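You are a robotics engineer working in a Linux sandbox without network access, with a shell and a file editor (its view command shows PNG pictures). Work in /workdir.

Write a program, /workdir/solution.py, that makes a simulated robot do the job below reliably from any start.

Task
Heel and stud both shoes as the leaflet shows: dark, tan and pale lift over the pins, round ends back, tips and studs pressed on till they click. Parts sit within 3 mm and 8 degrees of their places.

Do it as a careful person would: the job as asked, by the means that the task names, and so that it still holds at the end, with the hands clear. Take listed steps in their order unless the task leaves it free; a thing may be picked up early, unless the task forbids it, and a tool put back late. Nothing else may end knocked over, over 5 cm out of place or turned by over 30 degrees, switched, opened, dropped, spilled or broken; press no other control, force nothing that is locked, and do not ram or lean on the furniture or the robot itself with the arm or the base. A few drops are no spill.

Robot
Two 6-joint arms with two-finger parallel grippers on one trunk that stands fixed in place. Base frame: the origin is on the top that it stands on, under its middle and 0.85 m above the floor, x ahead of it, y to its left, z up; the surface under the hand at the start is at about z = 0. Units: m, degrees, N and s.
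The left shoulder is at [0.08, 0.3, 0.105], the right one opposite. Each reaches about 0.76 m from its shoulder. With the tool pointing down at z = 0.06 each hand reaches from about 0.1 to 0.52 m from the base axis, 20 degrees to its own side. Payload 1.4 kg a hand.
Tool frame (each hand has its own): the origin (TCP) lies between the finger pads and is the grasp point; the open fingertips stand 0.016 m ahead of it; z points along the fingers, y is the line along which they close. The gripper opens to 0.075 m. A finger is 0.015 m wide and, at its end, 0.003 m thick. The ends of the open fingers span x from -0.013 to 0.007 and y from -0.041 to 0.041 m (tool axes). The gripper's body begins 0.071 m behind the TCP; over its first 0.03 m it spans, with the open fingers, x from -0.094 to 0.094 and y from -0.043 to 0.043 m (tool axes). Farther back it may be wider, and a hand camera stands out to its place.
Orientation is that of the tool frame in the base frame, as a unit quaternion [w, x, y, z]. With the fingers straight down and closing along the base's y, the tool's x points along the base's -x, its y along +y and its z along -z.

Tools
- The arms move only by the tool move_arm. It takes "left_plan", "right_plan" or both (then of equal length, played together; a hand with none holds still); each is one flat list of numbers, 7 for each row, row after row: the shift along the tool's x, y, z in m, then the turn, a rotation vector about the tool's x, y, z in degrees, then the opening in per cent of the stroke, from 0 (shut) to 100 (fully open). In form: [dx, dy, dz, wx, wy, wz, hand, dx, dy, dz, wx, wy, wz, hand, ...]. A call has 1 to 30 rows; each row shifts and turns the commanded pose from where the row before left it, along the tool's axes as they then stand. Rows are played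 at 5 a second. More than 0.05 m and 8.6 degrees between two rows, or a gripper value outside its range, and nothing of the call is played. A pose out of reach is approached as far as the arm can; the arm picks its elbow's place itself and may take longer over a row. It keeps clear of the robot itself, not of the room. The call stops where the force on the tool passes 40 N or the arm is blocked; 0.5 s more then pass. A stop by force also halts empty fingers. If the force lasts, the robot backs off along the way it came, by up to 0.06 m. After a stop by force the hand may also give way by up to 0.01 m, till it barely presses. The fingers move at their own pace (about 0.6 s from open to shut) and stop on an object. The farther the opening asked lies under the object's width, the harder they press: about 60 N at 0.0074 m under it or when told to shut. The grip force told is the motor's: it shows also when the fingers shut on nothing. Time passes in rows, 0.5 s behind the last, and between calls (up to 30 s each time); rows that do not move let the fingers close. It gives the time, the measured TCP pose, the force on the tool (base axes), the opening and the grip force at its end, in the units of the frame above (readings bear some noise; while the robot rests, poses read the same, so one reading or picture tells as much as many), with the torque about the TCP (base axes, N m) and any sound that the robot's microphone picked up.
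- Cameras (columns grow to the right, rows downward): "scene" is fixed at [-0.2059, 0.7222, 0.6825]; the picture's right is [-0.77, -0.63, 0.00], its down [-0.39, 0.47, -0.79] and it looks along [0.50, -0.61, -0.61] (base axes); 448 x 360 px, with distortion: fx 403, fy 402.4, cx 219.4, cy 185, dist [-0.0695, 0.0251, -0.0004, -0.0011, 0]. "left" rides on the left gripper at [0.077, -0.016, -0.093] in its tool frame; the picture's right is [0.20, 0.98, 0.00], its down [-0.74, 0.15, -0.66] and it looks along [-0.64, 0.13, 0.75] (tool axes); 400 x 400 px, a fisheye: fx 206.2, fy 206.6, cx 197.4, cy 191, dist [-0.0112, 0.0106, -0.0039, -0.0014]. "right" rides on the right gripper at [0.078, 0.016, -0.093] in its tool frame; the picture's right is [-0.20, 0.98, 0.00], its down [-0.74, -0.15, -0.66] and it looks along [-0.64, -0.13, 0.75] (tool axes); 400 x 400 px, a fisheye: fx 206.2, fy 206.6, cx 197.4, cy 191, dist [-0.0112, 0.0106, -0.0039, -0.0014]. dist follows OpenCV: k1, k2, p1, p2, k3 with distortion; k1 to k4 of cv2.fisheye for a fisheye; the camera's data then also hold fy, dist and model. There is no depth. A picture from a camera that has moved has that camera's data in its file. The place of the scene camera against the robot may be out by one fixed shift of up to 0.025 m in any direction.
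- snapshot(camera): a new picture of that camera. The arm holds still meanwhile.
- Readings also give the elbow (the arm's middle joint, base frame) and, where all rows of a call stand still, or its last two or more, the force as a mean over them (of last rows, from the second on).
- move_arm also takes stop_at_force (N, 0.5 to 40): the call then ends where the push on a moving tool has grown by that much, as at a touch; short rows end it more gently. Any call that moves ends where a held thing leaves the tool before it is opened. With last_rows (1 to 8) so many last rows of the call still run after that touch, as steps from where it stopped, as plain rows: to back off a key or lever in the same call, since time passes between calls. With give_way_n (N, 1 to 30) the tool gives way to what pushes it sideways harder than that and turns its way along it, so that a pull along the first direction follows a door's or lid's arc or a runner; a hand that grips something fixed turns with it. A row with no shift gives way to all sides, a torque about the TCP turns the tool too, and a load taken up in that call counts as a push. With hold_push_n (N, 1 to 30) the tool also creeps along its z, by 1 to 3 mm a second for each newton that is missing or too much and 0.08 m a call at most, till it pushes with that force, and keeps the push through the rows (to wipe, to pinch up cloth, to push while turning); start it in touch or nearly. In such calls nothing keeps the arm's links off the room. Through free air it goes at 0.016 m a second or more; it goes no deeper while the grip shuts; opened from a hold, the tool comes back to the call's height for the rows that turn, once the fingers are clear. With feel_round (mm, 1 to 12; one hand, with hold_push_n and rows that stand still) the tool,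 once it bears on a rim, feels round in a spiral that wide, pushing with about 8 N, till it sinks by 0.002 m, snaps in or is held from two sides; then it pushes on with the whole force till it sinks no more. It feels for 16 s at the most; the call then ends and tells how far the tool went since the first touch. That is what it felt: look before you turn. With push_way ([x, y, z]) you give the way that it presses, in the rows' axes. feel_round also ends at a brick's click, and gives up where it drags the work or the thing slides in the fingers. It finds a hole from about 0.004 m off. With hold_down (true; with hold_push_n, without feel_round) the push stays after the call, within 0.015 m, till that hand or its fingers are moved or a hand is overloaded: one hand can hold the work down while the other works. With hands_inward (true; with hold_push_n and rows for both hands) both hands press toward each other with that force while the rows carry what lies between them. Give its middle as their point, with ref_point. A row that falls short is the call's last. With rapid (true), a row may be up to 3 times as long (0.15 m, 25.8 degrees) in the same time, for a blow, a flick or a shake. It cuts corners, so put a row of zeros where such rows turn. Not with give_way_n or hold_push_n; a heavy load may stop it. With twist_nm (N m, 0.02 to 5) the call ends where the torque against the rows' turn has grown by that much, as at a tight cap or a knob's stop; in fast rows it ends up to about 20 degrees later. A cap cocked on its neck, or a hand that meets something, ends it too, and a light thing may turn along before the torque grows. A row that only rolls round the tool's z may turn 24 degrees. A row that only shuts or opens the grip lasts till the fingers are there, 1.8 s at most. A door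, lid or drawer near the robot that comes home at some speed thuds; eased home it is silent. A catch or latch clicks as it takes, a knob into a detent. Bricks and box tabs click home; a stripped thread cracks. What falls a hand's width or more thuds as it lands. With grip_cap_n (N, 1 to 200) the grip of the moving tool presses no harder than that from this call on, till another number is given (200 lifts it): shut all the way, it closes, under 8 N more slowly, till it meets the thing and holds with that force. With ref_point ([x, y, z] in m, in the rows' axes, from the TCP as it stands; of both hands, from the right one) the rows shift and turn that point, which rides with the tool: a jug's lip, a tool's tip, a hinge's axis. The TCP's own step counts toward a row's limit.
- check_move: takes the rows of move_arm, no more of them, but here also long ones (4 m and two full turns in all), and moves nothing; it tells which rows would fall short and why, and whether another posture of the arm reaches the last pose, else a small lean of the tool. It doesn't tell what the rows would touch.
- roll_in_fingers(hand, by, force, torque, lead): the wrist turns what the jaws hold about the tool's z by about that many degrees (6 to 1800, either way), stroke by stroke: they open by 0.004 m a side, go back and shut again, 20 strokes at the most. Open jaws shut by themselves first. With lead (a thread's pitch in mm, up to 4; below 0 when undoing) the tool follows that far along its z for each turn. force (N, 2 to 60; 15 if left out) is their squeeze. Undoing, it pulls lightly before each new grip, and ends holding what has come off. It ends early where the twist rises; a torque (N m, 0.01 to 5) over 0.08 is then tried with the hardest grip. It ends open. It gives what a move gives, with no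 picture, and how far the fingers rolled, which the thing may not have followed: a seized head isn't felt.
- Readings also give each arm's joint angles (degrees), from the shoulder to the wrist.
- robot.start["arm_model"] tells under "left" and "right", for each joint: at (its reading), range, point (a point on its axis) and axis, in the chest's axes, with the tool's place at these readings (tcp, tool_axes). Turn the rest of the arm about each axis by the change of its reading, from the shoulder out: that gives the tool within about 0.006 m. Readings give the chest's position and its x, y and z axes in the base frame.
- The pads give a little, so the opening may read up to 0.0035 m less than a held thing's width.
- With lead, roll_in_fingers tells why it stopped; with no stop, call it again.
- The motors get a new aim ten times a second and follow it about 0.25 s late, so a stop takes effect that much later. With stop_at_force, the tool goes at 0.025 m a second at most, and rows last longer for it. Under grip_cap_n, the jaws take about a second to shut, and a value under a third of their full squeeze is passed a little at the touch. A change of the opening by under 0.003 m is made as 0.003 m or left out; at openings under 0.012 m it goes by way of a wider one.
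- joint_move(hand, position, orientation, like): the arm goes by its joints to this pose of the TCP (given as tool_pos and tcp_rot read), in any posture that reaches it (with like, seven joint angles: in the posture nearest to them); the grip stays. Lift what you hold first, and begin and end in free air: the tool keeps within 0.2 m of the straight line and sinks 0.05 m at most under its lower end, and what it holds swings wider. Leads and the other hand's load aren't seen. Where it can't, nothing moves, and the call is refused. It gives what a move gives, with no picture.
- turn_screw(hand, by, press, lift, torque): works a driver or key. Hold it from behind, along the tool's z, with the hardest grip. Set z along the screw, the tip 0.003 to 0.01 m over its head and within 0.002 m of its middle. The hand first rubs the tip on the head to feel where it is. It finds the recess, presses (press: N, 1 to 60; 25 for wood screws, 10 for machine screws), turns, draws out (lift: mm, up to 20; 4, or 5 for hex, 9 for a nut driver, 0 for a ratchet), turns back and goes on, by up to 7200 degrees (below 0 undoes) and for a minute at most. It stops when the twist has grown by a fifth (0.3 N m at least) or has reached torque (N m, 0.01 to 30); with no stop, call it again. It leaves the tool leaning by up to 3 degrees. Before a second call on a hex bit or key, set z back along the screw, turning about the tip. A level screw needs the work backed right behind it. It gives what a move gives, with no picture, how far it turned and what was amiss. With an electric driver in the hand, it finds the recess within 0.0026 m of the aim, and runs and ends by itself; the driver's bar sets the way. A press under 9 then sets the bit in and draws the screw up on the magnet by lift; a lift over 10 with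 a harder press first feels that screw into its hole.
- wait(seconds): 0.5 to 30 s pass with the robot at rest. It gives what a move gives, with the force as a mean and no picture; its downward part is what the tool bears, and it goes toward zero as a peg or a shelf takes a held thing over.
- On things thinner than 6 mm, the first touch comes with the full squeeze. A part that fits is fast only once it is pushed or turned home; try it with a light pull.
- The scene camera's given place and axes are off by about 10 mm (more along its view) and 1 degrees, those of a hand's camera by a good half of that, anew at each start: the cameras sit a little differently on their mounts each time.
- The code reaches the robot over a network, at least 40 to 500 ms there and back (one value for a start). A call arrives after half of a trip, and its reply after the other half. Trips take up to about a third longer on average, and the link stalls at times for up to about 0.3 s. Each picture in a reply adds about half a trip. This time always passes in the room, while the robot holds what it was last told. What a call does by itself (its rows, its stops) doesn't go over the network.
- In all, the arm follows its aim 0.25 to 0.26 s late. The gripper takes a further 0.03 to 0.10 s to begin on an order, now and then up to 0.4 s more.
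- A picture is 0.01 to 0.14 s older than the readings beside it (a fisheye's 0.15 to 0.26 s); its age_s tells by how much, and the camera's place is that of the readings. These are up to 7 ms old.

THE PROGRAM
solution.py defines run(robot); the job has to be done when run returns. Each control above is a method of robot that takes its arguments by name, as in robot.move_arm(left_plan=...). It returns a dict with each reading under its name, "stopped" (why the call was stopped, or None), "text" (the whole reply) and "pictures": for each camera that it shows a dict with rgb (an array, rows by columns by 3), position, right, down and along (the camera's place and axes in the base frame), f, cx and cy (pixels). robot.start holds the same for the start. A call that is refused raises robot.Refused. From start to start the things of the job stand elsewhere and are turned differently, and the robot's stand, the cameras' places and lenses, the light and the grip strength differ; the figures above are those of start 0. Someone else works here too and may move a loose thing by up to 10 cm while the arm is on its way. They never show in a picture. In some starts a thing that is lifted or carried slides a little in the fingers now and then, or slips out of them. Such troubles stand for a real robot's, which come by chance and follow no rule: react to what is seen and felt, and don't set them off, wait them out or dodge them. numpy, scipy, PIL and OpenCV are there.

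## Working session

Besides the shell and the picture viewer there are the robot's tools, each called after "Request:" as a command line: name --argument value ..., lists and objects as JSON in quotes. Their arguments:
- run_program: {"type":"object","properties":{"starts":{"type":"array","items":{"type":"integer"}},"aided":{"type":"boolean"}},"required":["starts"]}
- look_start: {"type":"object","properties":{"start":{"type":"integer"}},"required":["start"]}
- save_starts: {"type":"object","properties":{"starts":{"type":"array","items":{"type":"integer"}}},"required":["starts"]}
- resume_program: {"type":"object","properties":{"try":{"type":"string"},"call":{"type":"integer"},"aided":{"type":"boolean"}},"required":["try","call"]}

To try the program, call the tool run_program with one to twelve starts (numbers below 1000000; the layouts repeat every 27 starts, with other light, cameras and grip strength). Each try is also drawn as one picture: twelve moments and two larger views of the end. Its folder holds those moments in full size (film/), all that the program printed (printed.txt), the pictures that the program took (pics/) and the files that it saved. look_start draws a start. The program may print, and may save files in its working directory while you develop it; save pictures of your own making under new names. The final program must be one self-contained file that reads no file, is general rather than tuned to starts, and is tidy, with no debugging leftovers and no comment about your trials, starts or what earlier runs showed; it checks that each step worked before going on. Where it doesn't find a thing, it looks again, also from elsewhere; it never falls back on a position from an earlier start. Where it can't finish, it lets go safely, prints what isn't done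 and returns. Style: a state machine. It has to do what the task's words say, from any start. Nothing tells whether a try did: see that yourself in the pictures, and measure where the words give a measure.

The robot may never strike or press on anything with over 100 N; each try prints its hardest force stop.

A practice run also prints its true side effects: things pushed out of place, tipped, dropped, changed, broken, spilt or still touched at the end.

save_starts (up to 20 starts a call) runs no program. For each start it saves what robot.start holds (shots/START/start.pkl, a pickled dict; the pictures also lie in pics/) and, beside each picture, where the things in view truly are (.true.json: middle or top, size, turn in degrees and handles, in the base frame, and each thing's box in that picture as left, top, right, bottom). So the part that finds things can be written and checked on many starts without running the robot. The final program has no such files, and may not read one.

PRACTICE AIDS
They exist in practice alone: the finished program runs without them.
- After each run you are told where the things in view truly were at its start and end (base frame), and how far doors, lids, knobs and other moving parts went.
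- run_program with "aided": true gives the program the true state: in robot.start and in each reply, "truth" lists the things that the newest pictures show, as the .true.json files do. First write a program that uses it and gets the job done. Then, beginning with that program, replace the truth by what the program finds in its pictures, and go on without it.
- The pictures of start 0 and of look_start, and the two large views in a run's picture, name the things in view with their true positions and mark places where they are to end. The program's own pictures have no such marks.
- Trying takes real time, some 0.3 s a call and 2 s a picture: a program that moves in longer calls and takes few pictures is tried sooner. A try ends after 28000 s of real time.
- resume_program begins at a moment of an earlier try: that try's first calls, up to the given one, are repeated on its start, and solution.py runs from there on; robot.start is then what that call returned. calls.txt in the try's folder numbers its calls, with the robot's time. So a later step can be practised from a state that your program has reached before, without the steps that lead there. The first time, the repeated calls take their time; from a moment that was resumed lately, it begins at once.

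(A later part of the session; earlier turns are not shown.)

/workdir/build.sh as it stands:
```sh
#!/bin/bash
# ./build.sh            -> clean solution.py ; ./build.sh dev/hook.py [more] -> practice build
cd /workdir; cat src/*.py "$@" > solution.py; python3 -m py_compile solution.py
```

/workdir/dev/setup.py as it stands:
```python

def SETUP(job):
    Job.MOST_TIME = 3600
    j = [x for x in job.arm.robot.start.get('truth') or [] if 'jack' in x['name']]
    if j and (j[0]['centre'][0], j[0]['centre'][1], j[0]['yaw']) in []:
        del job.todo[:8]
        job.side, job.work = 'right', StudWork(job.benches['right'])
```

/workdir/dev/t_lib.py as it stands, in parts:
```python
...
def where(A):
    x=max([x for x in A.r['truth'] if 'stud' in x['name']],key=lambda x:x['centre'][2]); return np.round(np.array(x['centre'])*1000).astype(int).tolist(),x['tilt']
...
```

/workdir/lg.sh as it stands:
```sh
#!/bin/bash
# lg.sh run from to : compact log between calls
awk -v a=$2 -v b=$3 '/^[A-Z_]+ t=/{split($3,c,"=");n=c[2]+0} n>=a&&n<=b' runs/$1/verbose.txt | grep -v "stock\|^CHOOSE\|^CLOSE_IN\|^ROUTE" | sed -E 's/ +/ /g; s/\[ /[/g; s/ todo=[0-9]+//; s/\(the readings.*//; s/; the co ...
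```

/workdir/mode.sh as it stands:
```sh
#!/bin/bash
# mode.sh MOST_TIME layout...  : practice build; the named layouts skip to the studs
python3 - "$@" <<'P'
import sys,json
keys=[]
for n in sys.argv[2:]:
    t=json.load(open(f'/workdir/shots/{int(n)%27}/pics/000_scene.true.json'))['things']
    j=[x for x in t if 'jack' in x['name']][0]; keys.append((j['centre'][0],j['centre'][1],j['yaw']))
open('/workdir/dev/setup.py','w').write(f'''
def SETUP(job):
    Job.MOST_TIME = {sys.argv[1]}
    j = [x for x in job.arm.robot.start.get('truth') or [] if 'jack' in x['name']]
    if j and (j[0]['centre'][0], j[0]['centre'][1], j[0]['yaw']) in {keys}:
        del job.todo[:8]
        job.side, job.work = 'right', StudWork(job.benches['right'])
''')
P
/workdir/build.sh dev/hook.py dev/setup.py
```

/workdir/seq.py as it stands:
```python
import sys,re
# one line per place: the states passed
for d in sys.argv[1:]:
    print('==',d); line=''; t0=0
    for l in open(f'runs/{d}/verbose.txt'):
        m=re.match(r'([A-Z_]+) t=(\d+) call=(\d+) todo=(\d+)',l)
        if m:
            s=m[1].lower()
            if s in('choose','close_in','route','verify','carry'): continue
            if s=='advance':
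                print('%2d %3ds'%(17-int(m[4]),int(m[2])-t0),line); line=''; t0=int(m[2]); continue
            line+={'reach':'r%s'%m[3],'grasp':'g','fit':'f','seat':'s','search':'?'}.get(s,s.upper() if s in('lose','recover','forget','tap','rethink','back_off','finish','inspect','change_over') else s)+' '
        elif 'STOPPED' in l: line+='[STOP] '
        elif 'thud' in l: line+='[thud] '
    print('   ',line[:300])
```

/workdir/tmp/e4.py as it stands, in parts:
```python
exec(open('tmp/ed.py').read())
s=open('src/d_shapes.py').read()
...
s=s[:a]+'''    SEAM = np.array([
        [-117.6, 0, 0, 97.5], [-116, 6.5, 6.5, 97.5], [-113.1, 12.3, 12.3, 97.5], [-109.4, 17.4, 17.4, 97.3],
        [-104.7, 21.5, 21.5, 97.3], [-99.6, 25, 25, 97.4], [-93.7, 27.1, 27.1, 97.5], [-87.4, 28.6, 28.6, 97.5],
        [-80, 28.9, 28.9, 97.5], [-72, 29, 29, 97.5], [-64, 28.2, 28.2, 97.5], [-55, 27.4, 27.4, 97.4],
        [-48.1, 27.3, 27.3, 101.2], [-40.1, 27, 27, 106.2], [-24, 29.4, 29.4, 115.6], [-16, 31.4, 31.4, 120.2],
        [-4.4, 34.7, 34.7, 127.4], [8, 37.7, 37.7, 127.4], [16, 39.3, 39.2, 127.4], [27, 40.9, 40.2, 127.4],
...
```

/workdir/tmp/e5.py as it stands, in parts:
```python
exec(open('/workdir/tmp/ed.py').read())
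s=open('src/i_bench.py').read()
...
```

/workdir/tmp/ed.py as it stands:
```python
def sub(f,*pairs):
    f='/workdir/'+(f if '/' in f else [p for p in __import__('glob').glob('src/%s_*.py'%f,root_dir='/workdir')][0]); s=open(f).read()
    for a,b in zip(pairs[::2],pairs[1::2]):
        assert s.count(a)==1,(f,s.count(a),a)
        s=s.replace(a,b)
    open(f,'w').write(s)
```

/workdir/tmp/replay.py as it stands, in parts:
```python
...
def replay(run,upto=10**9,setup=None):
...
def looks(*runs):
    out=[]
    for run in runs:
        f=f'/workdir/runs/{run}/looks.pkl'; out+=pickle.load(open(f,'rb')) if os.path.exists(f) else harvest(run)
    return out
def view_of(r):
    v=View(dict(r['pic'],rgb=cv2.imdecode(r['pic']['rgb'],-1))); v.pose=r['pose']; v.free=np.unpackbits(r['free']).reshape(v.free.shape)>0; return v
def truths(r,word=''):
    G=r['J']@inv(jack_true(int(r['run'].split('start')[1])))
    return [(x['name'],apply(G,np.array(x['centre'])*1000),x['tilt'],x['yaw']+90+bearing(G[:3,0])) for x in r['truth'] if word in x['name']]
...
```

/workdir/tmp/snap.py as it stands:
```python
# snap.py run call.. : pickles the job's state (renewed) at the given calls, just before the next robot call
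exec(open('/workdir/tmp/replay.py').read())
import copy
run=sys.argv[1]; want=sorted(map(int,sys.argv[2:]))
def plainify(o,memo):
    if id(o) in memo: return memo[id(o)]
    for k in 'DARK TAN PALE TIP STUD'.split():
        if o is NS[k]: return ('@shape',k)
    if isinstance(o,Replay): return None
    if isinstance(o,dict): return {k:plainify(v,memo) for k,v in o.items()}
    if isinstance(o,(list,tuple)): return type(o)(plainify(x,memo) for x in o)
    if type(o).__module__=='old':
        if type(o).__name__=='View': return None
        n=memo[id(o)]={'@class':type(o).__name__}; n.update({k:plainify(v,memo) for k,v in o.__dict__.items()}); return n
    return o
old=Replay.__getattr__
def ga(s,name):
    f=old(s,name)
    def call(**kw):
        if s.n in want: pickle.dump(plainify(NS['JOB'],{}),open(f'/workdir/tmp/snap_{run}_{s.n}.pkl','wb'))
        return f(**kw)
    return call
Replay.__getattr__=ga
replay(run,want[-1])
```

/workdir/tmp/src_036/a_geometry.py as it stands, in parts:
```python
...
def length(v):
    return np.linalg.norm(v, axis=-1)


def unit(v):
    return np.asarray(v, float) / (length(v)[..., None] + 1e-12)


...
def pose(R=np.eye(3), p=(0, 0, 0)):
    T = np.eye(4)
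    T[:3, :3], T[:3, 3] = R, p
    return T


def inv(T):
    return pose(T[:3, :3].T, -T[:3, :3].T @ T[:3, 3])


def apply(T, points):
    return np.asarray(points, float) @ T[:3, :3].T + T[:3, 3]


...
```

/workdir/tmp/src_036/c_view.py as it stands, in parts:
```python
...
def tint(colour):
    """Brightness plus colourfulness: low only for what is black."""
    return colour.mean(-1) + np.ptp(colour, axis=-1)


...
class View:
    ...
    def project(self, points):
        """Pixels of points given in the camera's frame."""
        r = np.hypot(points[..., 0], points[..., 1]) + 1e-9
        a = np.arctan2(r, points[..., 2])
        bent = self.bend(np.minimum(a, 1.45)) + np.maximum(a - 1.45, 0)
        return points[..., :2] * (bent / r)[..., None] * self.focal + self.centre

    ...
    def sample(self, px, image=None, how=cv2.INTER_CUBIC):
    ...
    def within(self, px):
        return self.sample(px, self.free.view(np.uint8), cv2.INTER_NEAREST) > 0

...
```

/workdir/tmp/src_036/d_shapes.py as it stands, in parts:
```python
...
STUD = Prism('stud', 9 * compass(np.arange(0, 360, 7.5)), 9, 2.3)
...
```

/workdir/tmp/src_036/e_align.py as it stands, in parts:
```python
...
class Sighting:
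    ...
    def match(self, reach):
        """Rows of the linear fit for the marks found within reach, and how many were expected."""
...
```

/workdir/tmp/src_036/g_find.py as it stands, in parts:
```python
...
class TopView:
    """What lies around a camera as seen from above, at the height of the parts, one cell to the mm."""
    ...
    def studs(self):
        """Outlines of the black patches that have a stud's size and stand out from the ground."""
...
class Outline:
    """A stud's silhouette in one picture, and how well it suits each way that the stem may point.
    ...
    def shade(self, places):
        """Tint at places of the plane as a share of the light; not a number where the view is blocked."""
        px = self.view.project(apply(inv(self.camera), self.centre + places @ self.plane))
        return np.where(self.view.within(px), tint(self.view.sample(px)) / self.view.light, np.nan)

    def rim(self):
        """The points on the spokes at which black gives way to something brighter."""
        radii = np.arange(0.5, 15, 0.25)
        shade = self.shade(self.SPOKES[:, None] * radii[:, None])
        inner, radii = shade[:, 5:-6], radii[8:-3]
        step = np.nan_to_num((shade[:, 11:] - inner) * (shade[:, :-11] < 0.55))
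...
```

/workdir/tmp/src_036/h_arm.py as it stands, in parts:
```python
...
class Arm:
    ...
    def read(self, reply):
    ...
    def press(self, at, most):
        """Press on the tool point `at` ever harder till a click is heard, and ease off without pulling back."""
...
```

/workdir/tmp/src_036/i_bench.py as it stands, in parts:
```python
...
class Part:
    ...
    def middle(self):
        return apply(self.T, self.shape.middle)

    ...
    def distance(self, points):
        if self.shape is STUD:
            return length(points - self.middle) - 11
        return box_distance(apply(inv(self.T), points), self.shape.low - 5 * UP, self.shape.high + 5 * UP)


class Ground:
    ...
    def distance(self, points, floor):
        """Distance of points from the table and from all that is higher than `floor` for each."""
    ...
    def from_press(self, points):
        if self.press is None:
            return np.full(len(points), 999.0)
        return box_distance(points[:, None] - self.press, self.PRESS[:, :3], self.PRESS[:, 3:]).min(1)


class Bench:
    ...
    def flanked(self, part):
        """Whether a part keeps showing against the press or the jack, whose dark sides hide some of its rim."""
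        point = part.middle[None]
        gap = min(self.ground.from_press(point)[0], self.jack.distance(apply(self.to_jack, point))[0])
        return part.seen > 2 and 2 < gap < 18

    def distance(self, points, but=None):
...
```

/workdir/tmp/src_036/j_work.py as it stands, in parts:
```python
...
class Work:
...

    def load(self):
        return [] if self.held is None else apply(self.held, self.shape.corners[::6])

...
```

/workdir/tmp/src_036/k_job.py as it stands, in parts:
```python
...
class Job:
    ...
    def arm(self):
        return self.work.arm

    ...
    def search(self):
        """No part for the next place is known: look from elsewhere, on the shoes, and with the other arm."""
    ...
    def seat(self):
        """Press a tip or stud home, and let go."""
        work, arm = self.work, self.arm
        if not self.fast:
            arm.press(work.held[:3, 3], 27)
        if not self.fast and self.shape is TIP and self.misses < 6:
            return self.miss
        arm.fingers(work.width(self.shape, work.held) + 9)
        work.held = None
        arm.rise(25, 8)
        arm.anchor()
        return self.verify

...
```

```bash
cd /workdir && python3 - <<'P'
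import glob,re,collections,numpy as np
seats=[]; 
for d in sorted(glob.glob('/workdir/runs/03[2-6]_*')):
    t=open(d+'/verbose.txt').read().split('\n'); op=None; cur=None; state=''
    for l in t:
        m=re.match(r'([A-Z_]+) t=\d+ call=(\d+) todo=(\d+)',l)
        if m:
            state=m[1]
            if state=='SEAT' : cur=dict(run=d[-13:],call=int(m[2]),stud=int(m[3])<=8,op=op,tilt=tilt,ev=[]); seats.append(cur)
            elif cur is not None and state in('TAP','INSPECT','MISS','REACH','RECOVER'): cur['ev'].append(state)
            if state in('ADVANCE','REACH','MISS'): cur=None
        m=re.search(r'open ([\d.]+)',l)
        if m: op=float(m[1])
        m=re.search(r'thread .*tilt \d+/(\d+)',l)
        if m: tilt=int(m[1])
        if cur is not None:
            if 'HEARD' in l: cur['ev'].append(l.split()[1]+str(int(l.split()[-1])-cur['call'] if state=='SEAT' else ''))
            if 'STOPPED' in l: cur['ev'].append('force' if 'force' in l else 'blocked' if 'blocked' in l else 'left')
S=[s for s in seats if s['stud']]
print(len(S)); 
for k,v in collections.Counter(' '.join(s['ev']) for s in S).most_common(): print(v,k)
print('open>=17.3:',[(s['op'],s['tilt'],' '.join(s['ev'])) for s in S if s['op']>=17.3])
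print('tilt>=8:',[(s['op'],s['tilt'],' '.join(s['ev'])) for s in S if s['tilt']>=8 and s['op']<17.3])
print(np.percentile([s['op'] for s in S],[5,50,90,95,99]))
T=[s for s in seats if not s['stud'] and s['ev']]
for k,v in collections.Counter(' '.join(s['ev']) for s in T).most_common(): print('heel',v,k)
P
```

```text
479
151 TAP snap
134 snap2
114 snap1
26 blocked TAP snap
21 snap5
10 blocked snap4
5 snap3
3 snap3 pop4
2 
2 snap2 pop3 TAP snap
1 TAP INSPECT REACH
1 blocked TAP blocked snap
1 blocked snap3
1 blocked thud4 INSPECT REACH
1 snap1 pop2 snap3
1 TAP thud INSPECT REACH
1 INSPECT TAP INSPECT REACH
1 snap2 pop3 snap4
1 blocked TAP snap INSPECT
1 force TAP snap
1 snap4
open>=17.3: [(17.3, 1, 'snap2'), (17.6, 8, 'blocked TAP snap'), (18.1, 1, 'TAP snap'), (17.8, 3, 'TAP snap'), (17.4, 2, 'TAP snap'), (17.4, 3, 'snap3'), (17.5, 11, 'force TAP snap')]
tilt>=8: [(16.8, 41, 'TAP snap'), (17.1, 8, 'TAP snap'), (16.9, 180, 'snap2'), (16.5, 8, 'TAP snap'), (16.6, 180, 'snap5')]
[16.3 16.6 16.9 17.  17.4]
heel 114 snap2
heel 5 snap1
heel 1 MISS
heel 1 snap3
```

```bash
cd /workdir && python3 - <<'P'
exec(open('tmp/ed.py').read())
sub('j','''    def load(self):
''','''    def firmness(self):
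        """How hard the held part may be pressed.  A stud that is cocked in the fingers could give way with a jerk."""
        return 10 if self.shape is STUD and self.arm.opening > 17.2 else 27

    def load(self):
''')
sub('k','arm.press(work.held[:3, 3], 27)','arm.press(work.held[:3, 3], work.firmness())')
P
grep -n -A3 "^def tint" src/*.py; cat > tmp/q.py <<'P'
exec(open('/workdir/tmp/replay.py').read())
old=Outline.shade
def make(k,a):
    def shade(self, places):
        px = self.view.project(apply(inv(self.camera), self.centre + places @ self.plane))
        c=self.view.sample(px)
        return np.where(self.view.within(px), (tint(c)+k*np.maximum(c[...,1]-a*c[...,0],0)) / self.view.light, np.nan)
    return shade
V=[old,make(2,1.1),make(3,1.0),make(4,1.1),make(6,1.15)]
for run in sys.argv[1:]:
    rows=[]
    for r in looks(run):
        if r['side']!='right' or r['by'] not in('take_stock','reach'): continue
        ts=[t for t in truths(r,'sole stud') if length(t[1][:2]-[310,-408])<14]
        if not ts: continue
        v=view_of(r); p=ts[0][1]*[1,1,0]+[0,0,7]
        px=v.project(apply(inv(v.pose),p))
        if not (25<px[0]<375 and 25<px[1]<375) or unit(v.pose[:3,3]-p)[2]<0.55: continue
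        res=[]
        for f in V:
            Outline.shade=f; o=Outline(v,v.pose,p,6); res.append((o.agreed,o.round))
        rows.append(res)
        if len(rows)<=11: print(r['n'],'d%.0f'%length(v.pose[:3,3]-p),' '.join('%2d%s'%(a,'*' if b else ' ') for a,b in res))
    rows=np.array(rows); print(run,len(rows),'round',rows[...,1].sum(0),'plain',(rows[...,0]>=29).sum(0),'mean',rows[...,0].mean(0))
P
python3 tmp/q.py 035_start164 036_start164 2>&1 | tail -28
```

```text
src/c_view.py:9:def tint(colour):
src/c_view.py-10-    """Brightness plus colourfulness: low only for what is black."""
src/c_view.py-11-    return colour.mean(-1) + np.ptp(colour, axis=-1)
src/c_view.py-12-
315 d325 15  19  18  20  19 
319 d301 15  16  17  19  17 
323 d295 16  20* 24* 22* 22*
327 d249 22  25* 30* 28* 27*
332 d183 23* 23* 28* 28* 28*
362 d259 26* 23* 28* 27* 27*
432 d226 12  12  12  12  12 
503 d290 14  26* 24* 23  23 
597 d290 15  21  24* 27* 25*
623 d200 28* 27* 28* 26* 23 
779 d250 20  29* 28* 27* 27*
035_start164 34 round [ 5 17 16 16 15] plain [0 1 2 0 0] mean [16.47 19.76 20.71 20.97 20.56]
Not done: stud on the right shoe
317 d325 17  19  21  19  20 
321 d300 15  18  19  18  17 
325 d294 17  23* 27* 21* 21*
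329 d249 17  25* 26* 26* 26*
376 d187 23* 24* 25* 26* 26*
404 d259 20* 22* 25* 26* 26*
476 d289 13  26* 27* 27* 28*
608 d128 16  16  18  20* 20*
809 d250 22* 29* 28* 29* 29*
813 d295 15  19* 22* 23* 22*
817 d283 16  16  19  18  18 
036_start164 31 round [ 5  9 11 14 14] plain [0 1 1 1 1] mean [15.9  18.35 19.71 19.65 19.84]
```

```bash
cd /workdir && ls runs/*/looks.pkl | wc -l; cat > tmp/q.py <<'P'
exec(open('/workdir/tmp/replay.py').read())
import collections
old=Outline.shade
def new(self, places):
    px = self.view.project(apply(inv(self.camera), self.centre + places @ self.plane))
    c=self.view.sample(px)
    return np.where(self.view.within(px), (tint(c)+3*np.maximum(c[...,1]-1.05*c[...,0],0)) / self.view.light, np.nan)
out={0:[],1:[]}
for run in sys.argv[1:]:
    R=[r for r in looks(run) if r['side']=='right' and r['by'] in('take_stock','reach') and r['todo']<=8][:26]
    allstuds=np.array([t[1] for r in R for t in truths(r,'sole stud')])
    for r in R:
        v=view_of(r); top=TopView(v,14)
        for k,f in enumerate((old,new)):
            Outline.shade=f
            for o in top.studs():
                d=length(np.cross(allstuds-o.eye,o.toward)).min()
                out[k].append((d<13,o.agreed,run[-7:],r['n'],int(o.centre[0]),int(o.centre[1])))
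for k in out:
    T=[x for x in out[k] if x[0]]; F=[x for x in out[k] if not x[0]]
    print('new' if k else 'old','true',len(T),'plain',sum(x[1]>=29 for x in T),'| false',len(F),'near press',sum(x[5]<-395 and x[4]>230 for x in F),'false plain',[x[1:] for x in F if x[1]>=29][:8])
P
ls -d runs/03[3-6]*/looks.pkl | cut -d/ -f2 | tr '\n' ' '; (timeout 560 python3 tmp/q.py 035_start164 036_start164 036_start199 036_start213 > tmp/o1.txt 2>&1 &) ; timeout 560 python3 tmp/q.py 035_start166 034_start149 036_start218 > tmp/o2.txt 2>&1; sleep 20; cat tmp/o1.txt tmp/o2.txt | cut -c1-330
```

```text
40
035_start164 036_start164 
Still running in the background as job /tmp/bash_jobs.1000/e1a98c799d4b (pid 19084).
```

```bash
cd /workdir && cat tmp/o1.txt tmp/o2.txt | cut -c1-330; ls -d runs/03[3-6]*/looks.pkl | cut -d/ -f2 | tr '\n' ' '; pgrep -fa q.py
```

```text
Both shoes are heeled and studded.
Both shoes are heeled and studded.
old true 214 plain 154 | false 51 near press 7 false plain []
new true 216 plain 167 | false 51 near press 7 false plain []
034_start149 035_start164 035_start166 036_start164 036_start199 036_start213 036_start218 
```

```bash
cd /workdir && (timeout 500 python3 tmp/q.py 035_start164 036_start164 > tmp/o1.txt 2>&1 &) ; timeout 500 python3 tmp/q.py 036_start199 036_start213 > tmp/o2.txt 2>&1; while pgrep -f tmp/q.py >/dev/null; do sleep 3; done; cat tmp/o1.txt tmp/o2.txt | cut -c1-300
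python3 - <<'P'
exec(open('/workdir/tmp/ed.py').read())
sub('g','''        """Tint at places of the plane as a share of the light; not a number where the view is blocked."""
        px = self.view.project(apply(inv(self.camera), self.centre + places @ self.plane))
        return np.where(self.view.within(px), tint(self.view.sample(px)) / self.view.light, np.nan)
''','''        """Tint at places of the plane as a share of the light; not a number where the view is blocked.

        Green counts extra, so that a rim shows against the dark green press too.
        """
        px = self.view.project(apply(inv(self.camera), self.centre + places @ self.plane))
        colour = self.view.sample(px)
        green = np.maximum(colour[..., 1] - 1.05 * colour[..., 0], 0)
        return np.where(self.view.within(px), (tint(colour) + 3 * green) / self.view.light, np.nan)
''')
sub('i','''        """Whether a part keeps showing against the press or the jack, whose dark sides hide some of its rim."""
        point = part.middle[None]
        gap = min(self.ground.from_press(point)[0], self.jack.distance(apply(self.to_jack, point))[0])
        return part.seen > 2 and 2 < gap < 18
''','''        """Whether a part lies against the press, which hides some of its rim."""
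        return 4 < self.ground.from_press(part.middle[None])[0] < 20
''')
P
```

```text
old true 107 plain 61 | false 14 near press 1 false plain []
new true 109 plain 65 | false 17 near press 4 false plain []
old true 107 plain 93 | false 37 near press 6 false plain []
new true 107 plain 102 | false 34 near press 3 false plain []
```

```bash
cd /workdir && python3 - <<'P'
import glob,json,cv2,numpy as np,pickle
vals=[]
for d in sorted(glob.glob('runs/03[0-6]_*')):
    im=cv2.imread(d+'/pics/000_right.png')
    if im is None: continue
    im=cv2.GaussianBlur(im[...,::-1].astype(np.float32),(0,0),1)[300:395]
    px=im.reshape(-1,3); m=px.mean(1); dark=px[(m<np.percentile(m,25))&(m>8)]
    if len(dark)<50: continue
    g=3*np.maximum(dark[:,1]-1.05*dark[:,0],0); vals.append((np.median(g),np.percentile(g,90),np.median(dark,0).round().tolist(),d[-12:]))
vals.sort(reverse=True); print(len(vals)); [print(v) for v in vals[:4]]
P
./mode.sh 3600; python3 tmp/dry.py 0 | tail -1; rm -rf tmp/src_037; cp -r src tmp/src_037; awk 'length>120' src/*.py | wc -l
```

```text
84
(np.float32(0.47538757), np.float32(5.0492864), [26.0, 26.0, 26.0], '/034_start36')
(np.float32(0.4680977), np.float32(5.047188), [26.0, 26.0, 26.0], '/033_start36')
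(np.float32(0.0), np.float32(0.0), [52.0, 47.0, 45.0], '034_start124')
(np.float32(0.0), np.float32(0.0), [52.0, 47.0, 45.0], '033_start124')
real 3 robot 43 cpu 4 {}
0
```

Request:
run_program --starts '[164,190,245,253,240,272]' --aided true

```text
start 164: the program ran to its end; ended at 1458 s after 1003 calls; force stops 1, the hardest at 40 N; side effects: none; picture: runs/037_start164/film.png
truly, at the start (base frame, m): shoe jack middle [0.278, 0.057, 0.07], turned -87.0 degrees; dark heel lift middle [0.174, 0.373, 0.005], turned -152.0 degrees; tan heel lift middle [0.361, 0.363, 0.013], turned -90.0 degrees; pale heel lift middle [0.446, 0.363, 0.013], turned -90.0 degrees; dark heel lift middle [0.36, 0.268, 0.013], turned -90.0 degrees; tan heel lift middle [0.445, 0.268, 0.013], turned -90.0 degrees; pale heel lift middle [0.278, 0.268, 0.013], turned -90.0 degrees; rubber heel tip middle [0.317, 0.458, 0.013], turned -90.0 degrees; sole stud middle [0.201, -0.213, 0.008], turned -152.0 degrees; sole stud middle [0.303, -0.252, 0.017], turned -89.0 degrees; sole stud middle [0.303, -0.208, 0.017], turned 94.0 degrees; sole stud middle [0.42, -0.327, 0.008], turned 107.0 degrees; rubber heel tip middle [0.407, 0.458, 0.013], turned -90.0 degrees; sole stud middle [0.407, -0.356, 0.008], turned -153.0 degrees; sole stud middle [0.218, -0.15, 0.008], turned 126.0 degrees; sole stud middle [0.317, -0.41, 0.01], turned -7.0 degrees
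truly, at the end (base frame, m): shoe jack middle [0.278, 0.056, 0.07], turned -87.0 degrees; dark heel lift middle [0.194, -0.047, 0.11], turned -88.0 degrees; tan heel lift middle [0.195, -0.048, 0.12], turned -87.0 degrees; pale heel lift middle [0.196, -0.048, 0.13], turned -86.0 degrees; dark heel lift middle [0.186, 0.152, 0.11], turned -87.0 degrees; tan heel lift middle [0.186, 0.152, 0.12], turned -87.0 degrees; pale heel lift middle [0.187, 0.152, 0.13], turned -87.0 degrees; rubber heel tip middle [0.197, -0.047, 0.14], turned -87.0 degrees; sole stud middle [0.34, 0.141, 0.137], turned -58.0 degrees; sole stud middle [0.349, -0.059, 0.137], turned -7.0 degrees; rubber heel tip middle [0.188, 0.152, 0.14], turned -87.0 degrees; sole stud middle [0.306, -0.021, 0.137], turned -81.0 degrees; sole stud middle [0.297, 0.178, 0.137], turned 173.0 degrees; sole stud middle [0.307, -0.063, 0.137], turned 162.0 degrees; sole stud middle [0.339, 0.177, 0.137], turned 46.0 degrees; stud board middle [0.304, -0.27, 0.009], turned -90.0 degrees
truly, parts that move: eyelet press ram slides from 0 (shut) to 22 (open) mm: -0 at the start, -0 to -0 on the way, -0 at the end
Both shoes are heeled and studded.
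real 2232 robot 1458 cpu 181 {'search': 2, 'rethink': 6, 'forget': 1, 'grasp': 31, 'turn': 15, 'fit': 16, 'tap': 6, 'recover': 1, 'change_over': 1}

start 190: the program ran to its end; ended at 1161 s after 781 calls; force stops 0; side effects: none; picture: runs/037_start190/film.png
truly, at the start (base frame, m): shoe jack middle [0.234, 0.044, 0.07], turned -90.0 degrees; dark heel lift middle [0.22, 0.346, 0.013], turned 138.0 degrees; tan heel lift middle [0.311, 0.363, 0.013], turned -90.0 degrees; pale heel lift middle [0.408, 0.395, 0.013], turned 95.0 degrees; dark heel lift middle [0.309, 0.268, 0.013], turned -90.0 degrees; tan heel lift middle [0.394, 0.268, 0.013], turned -90.0 degrees; pale heel lift middle [0.228, 0.268, 0.013], turned -90.0 degrees; rubber heel tip middle [0.229, 0.462, 0.013], turned 77.0 degrees; sole stud middle [0.185, -0.285, 0.016], turned 68.0 degrees; sole stud middle [0.267, -0.299, 0.015], turned 11.0 degrees; rubber heel tip middle [0.312, 0.449, 0.013], turned 29.0 degrees; sole stud middle [0.318, -0.335, 0.016], turned 38.0 degrees; sole stud middle [0.253, -0.356, 0.016], turned 127.0 degrees; sole stud middle [0.385, -0.36, 0.008], turned -87.0 degrees; sole stud middle [0.322, -0.394, 0.008], turned -167.0 degrees; label printer print button middle [0.54, -0.305, 0.07], slid to -0.0 (shut 0.0, open 0.002)
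truly, at the end (base frame, m): shoe jack middle [0.234, 0.044, 0.07], turned -90.0 degrees; dark heel lift middle [0.145, -0.055, 0.11], turned -90.0 degrees; tan heel lift middle [0.146, -0.056, 0.12], turned -93.0 degrees; pale heel lift middle [0.147, -0.056, 0.13], turned -90.0 degrees; dark heel lift middle [0.146, 0.144, 0.11], turned -90.0 degrees; tan heel lift middle [0.147, 0.144, 0.12], turned -91.0 degrees; pale heel lift middle [0.149, 0.144, 0.13], turned -91.0 degrees; rubber heel tip middle [0.148, -0.056, 0.14], turned -90.0 degrees; sole stud middle [0.259, 0.123, 0.137], turned 60.0 degrees; rubber heel tip middle [0.149, 0.144, 0.14], turned -91.0 degrees; sole stud middle [0.301, 0.161, 0.137], turned 106.0 degrees; sole stud middle [0.301, 0.125, 0.137], turned -143.0 degrees; sole stud middle [0.259, 0.165, 0.137], turned -83.0 degrees; heel board middle [0.31, 0.363, 0.004], turned -90.0 degrees; stud board middle [0.255, -0.272, 0.009], turned -90.0 degrees; eyelet press ram middle [0.32, -0.48, 0.109], slid to -0.0 (shut 0.0, open 0.022)
truly, parts that move: label printer print button slides from 0 (shut) to 2 (open) mm: -0 at the start, -0 to -0 on the way, -0 at the end; label printer power switch turns from -7 (shut) to 7 (open) degrees: -7 at the start, -7 to -7 on the way, -7 at the end; eyelet press ram slides from 0 (shut) to 22 (open) mm: -0 at the start, -0 to -0 on the way, -0 at the end; parcel scale tare button slides from 0 (shut) to 2 (open) mm: -0 at the start, -0 to -0 on the way, -0 at the end
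Both shoes are heeled and studded.
real 1831 robot 1161 cpu 127 {'search': 2, 'back_off': 1, 'forget': 1, 'grasp': 23, 'turn': 7, 'fit': 18, 'tap': 3, 'change_over': 1}

start 245: the program ran to its end; ended at 1288 s after 1028 calls; force stops 0; side effects: none; picture: runs/037_start245/film.png
truly, at the start (base frame, m): shoe jack middle [0.278, 0.057, 0.07], turned -87.0 degrees; dark heel lift middle [0.174, 0.373, 0.005], turned -152.0 degrees; tan heel lift middle [0.361, 0.363, 0.013], turned -90.0 degrees; pale heel lift middle [0.446, 0.363, 0.013], turned -90.0 degrees; dark heel lift middle [0.36, 0.268, 0.013], turned -90.0 degrees; tan heel lift middle [0.445, 0.268, 0.013], turned -90.0 degrees; pale heel lift middle [0.278, 0.268, 0.013], turned -90.0 degrees; rubber heel tip middle [0.317, 0.458, 0.013], turned -90.0 degrees; sole stud middle [0.201, -0.213, 0.008], turned -152.0 degrees; sole stud middle [0.303, -0.252, 0.017], turned -89.0 degrees; sole stud middle [0.303, -0.208, 0.017], turned 94.0 degrees; sole stud middle [0.42, -0.327, 0.008], turned 107.0 degrees; rubber heel tip middle [0.407, 0.458, 0.013], turned -90.0 degrees; sole stud middle [0.407, -0.356, 0.008], turned -153.0 degrees; sole stud middle [0.317, -0.41, 0.01], turned -7.0 degrees; sole stud middle [0.381, -0.404, 0.008], turned -106.0 degrees
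truly, at the end (base frame, m): shoe jack middle [0.278, 0.056, 0.07], turned -87.0 degrees; dark heel lift middle [0.194, -0.047, 0.11], turned -88.0 degrees; tan heel lift middle [0.195, -0.047, 0.12], turned -88.0 degrees; pale heel lift middle [0.187, 0.152, 0.13], turned -86.0 degrees; dark heel lift middle [0.185, 0.152, 0.11], turned -87.0 degrees; tan heel lift middle [0.186, 0.153, 0.12], turned -86.0 degrees; pale heel lift middle [0.196, -0.047, 0.13], turned -87.0 degrees; rubber heel tip middle [0.197, -0.047, 0.14], turned -87.0 degrees; sole stud middle [0.306, -0.021, 0.137], turned -153.0 degrees; sole stud middle [0.296, 0.178, 0.137], turned -50.0 degrees; sole stud middle [0.348, -0.022, 0.137], turned 39.0 degrees; sole stud middle [0.34, 0.141, 0.137], turned 159.0 degrees; rubber heel tip middle [0.188, 0.152, 0.14], turned -88.0 degrees; sole stud middle [0.349, -0.058, 0.137], turned 103.0 degrees; sole stud middle [0.339, 0.177, 0.137], turned 108.0 degrees; sole stud middle [0.308, -0.063, 0.137], turned -37.0 degrees
truly, parts that move: work table third drawer slides from 0 (shut) to 296 (open) mm: 0 at the start, 0 to 0 on the way, 0 at the end; knitting machine counter reset button slides from 0 (shut) to 2 (open) mm: -0 at the start, -0 to -0 on the way, -0 at the end; work table second drawer slides from 0 (shut) to 296 (open) mm: 0 at the start, 0 to 0 on the way, 0 at the end; label printer power switch turns from -7 (shut) to 7 (open) degrees: -7 at the start, -7 to -7 on the way, -7 at the end; eyelet press ram slides from 0 (shut) to 22 (open) mm: -0 at the start, -0 to -0 on the way, -0 at the end; parcel scale tare button slides from 0 (shut) to 2 (open) mm: -0 at the start, -0 to -0 on the way, -0 at the end; label printer print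 button slides from 0 (shut) to 2 (open) mm: -0 at the start, -0 to -0 on the way, -0 at the end; eyelet press lever turns from 0 (shut) to 50 (open) degrees: -0 at the start, -0 to -0 on the way, -0 at the end
Both shoes are heeled and studded.
real 2174 robot 1288 cpu 174 {'search': 2, 'rethink': 6, 'grasp': 30, 'turn': 14, 'fit': 21, 'tap': 5, 'change_over': 1}

start 253: the program ran to its end; ended at 1652 s after 1199 calls; force stops 0; side effects: none; picture: runs/037_start253/film.png
truly, at the start (base frame, m): shoe jack middle [0.232, 0.044, 0.07], turned -89.0 degrees; dark heel lift middle [0.195, 0.372, 0.013], turned -58.0 degrees; tan heel lift middle [0.31, 0.363, 0.013], turned -90.0 degrees; pale heel lift middle [0.395, 0.363, 0.013], turned -90.0 degrees; dark heel lift middle [0.309, 0.268, 0.013], turned -90.0 degrees; tan heel lift middle [0.389, 0.29, 0.013], turned -176.0 degrees; pale heel lift middle [0.228, 0.268, 0.013], turned -90.0 degrees; rubber heel tip middle [0.193, 0.472, 0.013], turned 173.0 degrees; sole stud middle [0.172, -0.169, 0.008], turned -126.0 degrees; sole stud middle [0.265, -0.278, 0.016], turned -50.0 degrees; sole stud middle [0.328, -0.25, 0.016], turned 28.0 degrees; rubber heel tip middle [0.37, 0.473, 0.013], turned 55.0 degrees; sole stud middle [0.379, -0.387, 0.008], turned 31.0 degrees; sole stud middle [0.295, -0.138, 0.008], turned -95.0 degrees; sole stud middle [0.364, -0.175, 0.008], turned 102.0 degrees; sole stud middle [0.315, -0.409, 0.01], turned 180.0 degrees
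truly, at the end (base frame, m): shoe jack middle [0.231, 0.044, 0.07], turned -89.0 degrees; dark heel lift middle [0.146, -0.058, 0.11], turned -89.0 degrees; tan heel lift middle [0.141, 0.142, 0.12], turned -88.0 degrees; pale heel lift middle [0.147, -0.058, 0.13], turned -88.0 degrees; dark heel lift middle [0.14, 0.141, 0.11], turned -88.0 degrees; tan heel lift middle [0.146, -0.059, 0.12], turned -89.0 degrees; pale heel lift middle [0.142, 0.141, 0.13], turned -89.0 degrees; rubber heel tip middle [0.148, -0.058, 0.14], turned -89.0 degrees; sole stud middle [0.296, 0.127, 0.137], turned -161.0 degrees; sole stud middle [0.254, 0.123, 0.137], turned -161.0 degrees; sole stud middle [0.253, 0.165, 0.137], turned 23.0 degrees; sole stud middle [0.299, -0.037, 0.137], turned -51.0 degrees; rubber heel tip middle [0.144, 0.142, 0.14], turned -89.0 degrees; sole stud middle [0.295, 0.163, 0.137], turned 136.0 degrees; heel board middle [0.31, 0.363, 0.004], turned -90.0 degrees; stud board middle [0.254, -0.272, 0.009], turned -90.0 degrees
truly, parts that move: label printer print button slides from 0 (shut) to 2 (open) mm: -0 at the start, -0 to -0 on the way, -0 at the end; label printer power switch turns from -7 (shut) to 7 (open) degrees: -7 at the start, -7 to -7 on the way, -7 at the end; eyelet press ram slides from 0 (shut) to 22 (open) mm: -0 at the start, -0 to -0 on the way, -0 at the end; parcel scale tare button slides from 0 (shut) to 2 (open) mm: -0 at the start, -0 to -0 on the way, -0 at the end
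Both shoes are heeled and studded.
real 2569 robot 1652 cpu 250 {'search': 3, 'rethink': 3, 'back_off': 8, 'forget': 3, 'grasp': 31, 'turn': 14, 'fit': 19, 'tap': 8, 'recover': 1, 'change_over': 1}

start 240: the program ran to its end; ended at 939 s after 753 calls; force stops 0; side effects: none; picture: runs/037_start240/film.png
truly, at the start (base frame, m): shoe jack middle [0.283, 0.045, 0.07], turned -88.0 degrees; dark heel lift middle [0.233, 0.364, 0.013], turned 167.0 degrees; tan heel lift middle [0.185, 0.239, 0.005], turned -162.0 degrees; pale heel lift middle [0.445, 0.363, 0.013], turned -90.0 degrees; dark heel lift middle [0.236, 0.463, 0.013], turned -47.0 degrees; tan heel lift middle [0.444, 0.268, 0.013], turned -90.0 degrees; pale heel lift middle [0.277, 0.268, 0.013], turned -90.0 degrees; rubber heel tip middle [0.394, 0.438, 0.013], turned 98.0 degrees; sole stud middle [0.317, -0.176, 0.015], turned -132.0 degrees; sole stud middle [0.245, -0.284, 0.016], turned -116.0 degrees; sole stud middle [0.202, -0.246, 0.008], turned -98.0 degrees; sole stud middle [0.391, -0.41, 0.008], turned 148.0 degrees; rubber heel tip middle [0.342, 0.368, 0.013], turned 72.0 degrees; sole stud middle [0.3, -0.303, 0.016], turned 39.0 degrees; sole stud middle [0.307, -0.362, 0.016], turned -6.0 degrees; sole stud middle [0.189, -0.159, 0.008], turned 79.0 degrees
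truly, at the end (base frame, m): shoe jack middle [0.283, 0.045, 0.07], turned -88.0 degrees; dark heel lift middle [0.198, -0.057, 0.11], turned -88.0 degrees; tan heel lift middle [0.198, -0.057, 0.12], turned -88.0 degrees; pale heel lift middle [0.2, -0.057, 0.13], turned -88.0 degrees; dark heel lift middle [0.192, 0.142, 0.11], turned -88.0 degrees; tan heel lift middle [0.192, 0.142, 0.12], turned -88.0 degrees; pale heel lift middle [0.193, 0.143, 0.13], turned -87.0 degrees; rubber heel tip middle [0.2, -0.058, 0.14], turned -88.0 degrees; sole stud middle [0.352, -0.071, 0.137], turned 88.0 degrees; sole stud middle [0.346, 0.129, 0.137], turned -40.0 degrees; sole stud middle [0.311, -0.075, 0.137], turned -49.0 degrees; sole stud middle [0.351, -0.035, 0.137], turned -78.0 degrees; rubber heel tip middle [0.194, 0.142, 0.14], turned -87.0 degrees; sole stud middle [0.303, 0.167, 0.137], turned 109.0 degrees; sole stud middle [0.309, -0.033, 0.137], turned 50.0 degrees; stud board middle [0.305, -0.272, 0.009], turned -90.0 degrees
truly, parts that move: eyelet press ram slides from 0 (shut) to 22 (open) mm: -0 at the start, -0 to -0 on the way, -0 at the end
Both shoes are heeled and studded.
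real 1533 robot 939 cpu 113 {'rethink': 1, 'back_off': 1, 'grasp': 22, 'turn': 6, 'fit': 18, 'tap': 2, 'change_over': 1}

start 272: the program ran to its end; ended at 1316 s after 1016 calls; force stops 0; side effects: none; picture: runs/037_start272/film.png
truly, at the start (base frame, m): shoe jack middle [0.278, 0.057, 0.07], turned -87.0 degrees; dark heel lift middle [0.174, 0.373, 0.005], turned -152.0 degrees; tan heel lift middle [0.361, 0.363, 0.013], turned -90.0 degrees; pale heel lift middle [0.446, 0.363, 0.013], turned -90.0 degrees; dark heel lift middle [0.36, 0.268, 0.013], turned -90.0 degrees; tan heel lift middle [0.445, 0.268, 0.013], turned -90.0 degrees; pale heel lift middle [0.278, 0.268, 0.013], turned -90.0 degrees; rubber heel tip middle [0.317, 0.458, 0.013], turned -90.0 degrees; sole stud middle [0.303, -0.252, 0.017], turned -89.0 degrees; sole stud middle [0.303, -0.208, 0.017], turned 94.0 degrees; sole stud middle [0.42, -0.327, 0.008], turned 107.0 degrees; rubber heel tip middle [0.407, 0.458, 0.013], turned -90.0 degrees; sole stud middle [0.407, -0.356, 0.008], turned -153.0 degrees; sole stud middle [0.218, -0.15, 0.008], turned 126.0 degrees; sole stud middle [0.317, -0.41, 0.01], turned -7.0 degrees; sole stud middle [0.381, -0.404, 0.008], turned -106.0 degrees
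truly, at the end (base frame, m): shoe jack middle [0.278, 0.056, 0.07], turned -87.0 degrees; dark heel lift middle [0.194, -0.047, 0.11], turned -87.0 degrees; tan heel lift middle [0.195, -0.048, 0.12], turned -87.0 degrees; pale heel lift middle [0.196, -0.047, 0.13], turned -87.0 degrees; dark heel lift middle [0.185, 0.152, 0.11], turned -87.0 degrees; tan heel lift middle [0.186, 0.152, 0.12], turned -87.0 degrees; pale heel lift middle [0.187, 0.152, 0.13], turned -87.0 degrees; rubber heel tip middle [0.197, -0.047, 0.14], turned -87.0 degrees; sole stud middle [0.298, 0.136, 0.137], turned 79.0 degrees; sole stud middle [0.349, -0.058, 0.137], turned 159.0 degrees; sole stud middle [0.339, 0.177, 0.137], turned 161.0 degrees; rubber heel tip middle [0.188, 0.152, 0.14], turned -87.0 degrees; sole stud middle [0.34, 0.141, 0.137], turned 106.0 degrees; sole stud middle [0.296, 0.178, 0.137], turned 50.0 degrees; stud board middle [0.305, -0.272, 0.009], turned -90.0 degrees; heel board middle [0.36, 0.363, 0.004], turned -90.0 degrees
truly, parts that move: eyelet press ram slides from 0 (shut) to 22 (open) mm: -0 at the start, -0 to -0 on the way, -0 at the end; label printer print button slides from 0 (shut) to 2 (open) mm: -0 at the start, -0 to -0 on the way, -0 at the end; label printer power switch turns from -7 (shut) to 7 (open) degrees: -7 at the start, -7 to -7 on the way, -7 at the end; parcel scale tare button slides from 0 (shut) to 2 (open) mm: -0 at the start, -0 to -0 on the way, -0 at the end; work table second drawer slides from 0 (shut) to 296 (open) mm: 0 at the start, 0 to 0 on the way, 0 at the end; work table third drawer slides from 0 (shut) to 296 (open) mm: 0 at the start, 0 to 0 on the way, 0 at the end
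Both shoes are heeled and studded.
real 2091 robot 1316 cpu 178 {'search': 1, 'rethink': 8, 'back_off': 1, 'grasp': 29, 'turn': 13, 'fit': 20, 'tap': 5, 'change_over': 1}
```

```bash
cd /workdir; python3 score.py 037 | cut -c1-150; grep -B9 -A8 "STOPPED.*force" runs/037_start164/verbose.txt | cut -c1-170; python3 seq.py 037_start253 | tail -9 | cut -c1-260
```

```text
037_start164 net 10 ('missing 0', [(('stud', -1, 67, -1), [-2.1, -1.8, 0.0], 0)])
037_start190 net 10 OK
037_start240 net 10 OK
037_start245 net 10 OK
037_start253 net 10 ('missing 1', [(('dark', 1), [-2.7, -1.3, 0.0], 0), (('pale', 1), [-2.6, -1.3, 0.0], 0)])
037_start272 net 10 OK
Counter({"'snap'": 61, "'pop'": 1})
Counter({'stopped in row 4 (right hand): the arm was blocked (hand on something outside); the commanded pose is now the measured one': 5, 'stopped in 
   locate True o31 #599 [ 398.1 -352.8    4.2] off [ 3.  -0.1 56. ] | err [ 2.6  1.2 -0.4] tilt 180/180
CLOSE_IN t=848 call=599 todo=4
   locate True o33 #601 [ 398.3 -352.6    4.1] off [-1.9  0.1 16.9] | err [ 2.9  1.4 -0.5] tilt 180/180
   settle 4.1 -> 4.5 board 24
   locate True o33 #603 [ 398.1 -352.5    4.5] off [-2.5 -0.3  0.4] | err [ 2.7  1.5 -0.1] tilt 180/180
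   locate True o33 #605 [ 398.2 -352.5    4.5] off [-2.6 -0.1  0.5] | err [ 2.8  1.5 -0.1] tilt 180/180
   locate True o32 #607 [ 398.2 -352.5    4.4] off [-2.5 -0.2  0.4] | err [ 2.9  1.5 -0.2] tilt 180/180
   locate True o33 #609 [ 398.2 -352.5    4.3] off [-2.8 -0.3  0.3] | err [ 2.9  1.5 -0.3] tilt 180/180
GRASP t=860 call=609 todo=4
   STOPPED move_arm stopped in row 1 (right hand): the force on the tool passed its limit at 40 N (the readings are from after the stop); the commanded pose is now the me
   RAISE stopped in row 1 (right hand): the force on the tool passed its limit at 40 N (the readings are from after the stop); the commanded pose is now the measured one
RECOVER t=862 call=610 todo=4
ROUTE t=869 call=612 todo=4
   measure True o13 #613 open 15.5 [-0.9 -0.3 13.7] slant -158
CALIBRATE t=869 call=613 todo=4
   find_jack True 0.94/92/h3/s0.2 [263.4  58.2   0. ]
   jack True 0.86/64/h4/s0.9 #621 held at [-132.  -135.6   35.5] | err [1.5 1.2 1.2] tilt 175/173
   jack True 0.90/47/h2/s1.0 #625 held at [-124.9  -40.7   60. ] | err [1.9 0.4 1.6] tilt 168/166
 9 157s CHANGE_OVER calibrate survey r327 g f miss f miss calibrate f s [STOP] TAP 
10 246s r412 BACK_OFF r420 g f s TAP [STOP] INSPECT r484 FORGET r489 RETHINK r497 RETHINK r502 BACK_OFF r510 BACK_OFF r526 g turn r549 g f s 
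11 154s r581 BACK_OFF r591 FORGET r596 FORGET r602 g turn r623 RECOVER r638 g f s TAP 
12  83s r686 g turn r707 g f s TAP 
13 133s r747 g turn r769 RETHINK r774 g turn r802 g f s TAP 
14  84s r841 g turn r862 g f s TAP 
15 127s r902 g turn r929 g turn r950 g f s TAP 
16 271s r993 BACK_OFF r1009 BACK_OFF r1025 BACK_OFF ? r1034 BACK_OFF ? ? r1051 g turn r1078 g turn r1105 g turn r1132 g turn r1156 g f s TAP 
    FINISH 
```

```bash
cd /workdir && ./lg.sh 037_start253 436 500 175 | grep -v "^ *plan\|stock" | head -40; for r in $(grep -l INSPECT runs/03[2-7]*/verbose.txt); do grep -B14 "^INSPECT" $r | grep -q "^TAP" && { echo "== $r"; grep -B16 "^INSPECT" $r | grep -E "thread|in_place|^TAP|HEARD|press" | cut -c1-130; }; done | head -50
```

```text
FIT t=586 call=438
 measure True o16 #440 open 15.9 [2.9 -1.1 12.7] slant 29
 jack True 0.80/20/h3/s1.6 #440 held at [0.1 2.4 11.7] | err [5.2 6.5 -2.5] tilt 15/9
 measure True o18 #444 open 16.8 [3. -1. 12.5] slant 30
 jack True 0.78/18/h2/s1.4 #444 held at [0.3 2.4 1.8] | err [5.1 5.8 -4.5] tilt 1/4
 thread True [0. 0.] [0.3 2.4 1.8] | err [5.1 5.8 -4.5] tilt 1/4
SEAT t=597 call=444
 press (27,) [-0.4 -0.8 -1.2 -0.3 0.1 0.1] [-0.9, -2.6, 27.9]
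VERIFY t=609 call=452
 jack True 0.82/18/h2/s2.0 #453
 in_place True o36 #453 | err [4.8 3.3 -6.4] tilt 0/0
TAP t=609 call=453
 jack True 0.76/16/h2/s2.0 #457
 STOPPED move_arm stopped in row 4 (right hand): the arm was blocked (hand on something outside)
 RAISE stopped in row 4 (right hand): the arm was blocked (hand on something outside)
 press (30,) [6.2 14.5 -14.2 1.4 -0.6 0. ] [0.9, -0.2, 19.3]
VERIFY t=623 call=462
 jack True 0.82/14/h2/s1.3 #463
 in_place False o26 #463 | err [3.9 0.3 -5.4] tilt 0/41
INSPECT t=623 call=463
 find_jack True 0.94/90/h4/s0.8 [229.4 43.3 -0. ]
 jack True 0.94/61/h2/s1.3 #472
 jack True 0.91/42/h6/s1.0 #476
 jack False 0.61/11/h2/s0.9 0.61/11/h2/s0.7 #480
 in_place False o0 #480 | err [-40.1 1.8 -0.3] tilt 0/0
 jack True 0.93/50/h5/s0.9 #484
REACH t=649 call=484
 locate False o0 #489 [303.2 -18.7 146.6] off [0.5 -0.2 54.4] | err [55.1 -141.5 0.1] tilt 0/81
FORGET t=655 call=489
REACH t=655 call=489
 locate True o29 #494 [254.1 123.1 144.1] off [-0.7 1.5 55.5] | err [9.4 -0.4 1.1] tilt 90/81
 locate True o30 #496 [254.2 122.9 144.5] off [0.8 0.1 16.6] | err [3. 1.4 0.6] tilt 75/81
RETHINK t=672 call=497
REACH t=672 call=497
 locate True o31 #502 [253.7 123.2 144.1] off [0.7 -0.3 55. ] | err [8.9 -0.4 1.1] tilt 90/81
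== runs/032_start115/verbose.txt
   thread True [0. 0.] [-1.3 -0.8  2.5] | err [ 4.7  4.2 -3.8] tilt 2/3
   press (27,) [ 0.2  0.4  0.6  0.   0.2 -0.1] [0.2, -0.9, 29.1]
   in_place True o36 #628 | err [ 5.9  4.9 -6.4] tilt 0/0
TAP t=913 call=628 todo=8
   press (30,) [ -3.5  -5.6 -12.6  -2.3   2.   -0.2] [-3.8, -5.5, 27.8]
   in_place False o27 #641 | err [13.7 20.  -5.4] tilt 0/41
== runs/035_start153/verbose.txt
   thread True [0. 0.] [-2.9 -3.7  3.3] | err [ 4.3  2.7 -3. ] tilt 5/6
   press (27,) [-0.3 -0.3 -1.1 -0.2 -0.1 -0. ] [-1.6, 0.2, 26.3]
   in_place True o36 #862 | err [ 7.   6.1 -6.3] tilt 0/0
TAP t=1261 call=862 todo=1
   HEARD thud call 869
   press (30,) [-0.  -2.3 -8.2 -1.4  0.5 -0.4] [1.9, 2.5, 25.7]
   in_place False o0 #873 | err [-41.   -2.6  -0.4] tilt 0/0
== runs/035_start162/verbose.txt
   thread False [0. 0.] [-2.6 -6.2  1. ] | err [ 5.4  6.7 -5.3] tilt 2/5
   thread True [0. 0.] [-3.4 -3.5  1. ] | err [ 5.6  6.5 -5.3] tilt 1/5
   press (27,) [-0.6  0.6 -0.6 -0.4  0.   0.2] [0.7, 2.3, 31.2]
   in_place False o36 #403 | err [ 9.   9.9 -6.3] tilt 0/0
   in_place True o36 #419 | err [ 9.   9.8 -6.3] tilt 0/0
TAP t=474 call=419 todo=8
   press (30,) [-2.  -4.9 -8.8 -2.   0.6  0.1] [-0.8, -1.8, 31.8]
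   in_place False o0 #430 | err [24.9 22.9 -5.3] tilt 0/41
== runs/035_start181/verbose.txt
   thread True [0. 0.] [-0.6 -1.2  1. ] | err [ 0.5 -1.2 -1.3] tilt 2/3
   press (27,) [ 0.4  0.   0.5  0.   0.  -0.1] [-1.9, -0.6, 20.5]
   in_place True o35 #426 | err [ 1.  -0.1 -1.3] tilt 0/0
TAP t=499 call=426 todo=8
   HEARD snap call 432
   press (30,) [-0.6 -1.2 -4.1 -0.6  0.4  0.1] [1.0, 1.8, 16.8]
   in_place False o36 #435 | err [ 1.  -0.1 -0.3] tilt 0/0
== runs/037_start253/verbose.txt
   thread True [0. 0.] [0.3 2.4 1.8] | err [ 5.1  5.8 -4.5] tilt 1/4
   press (27,) [-0.4 -0.8 -1.2 -0.3  0.1  0.1] [-0.9, -2.6, 27.9]
   in_place True o36 #453 | err [ 4.8  3.3 -6.4] tilt 0/0
TAP t=609 call=453 todo=7
   press (30,) [  6.2  14.5 -14.2   1.4  -0.6   0. ] [0.9, -0.2, 19.3]
   in_place False o26 #463 | err [ 3.9  0.3 -5.4] tilt 0/41
```

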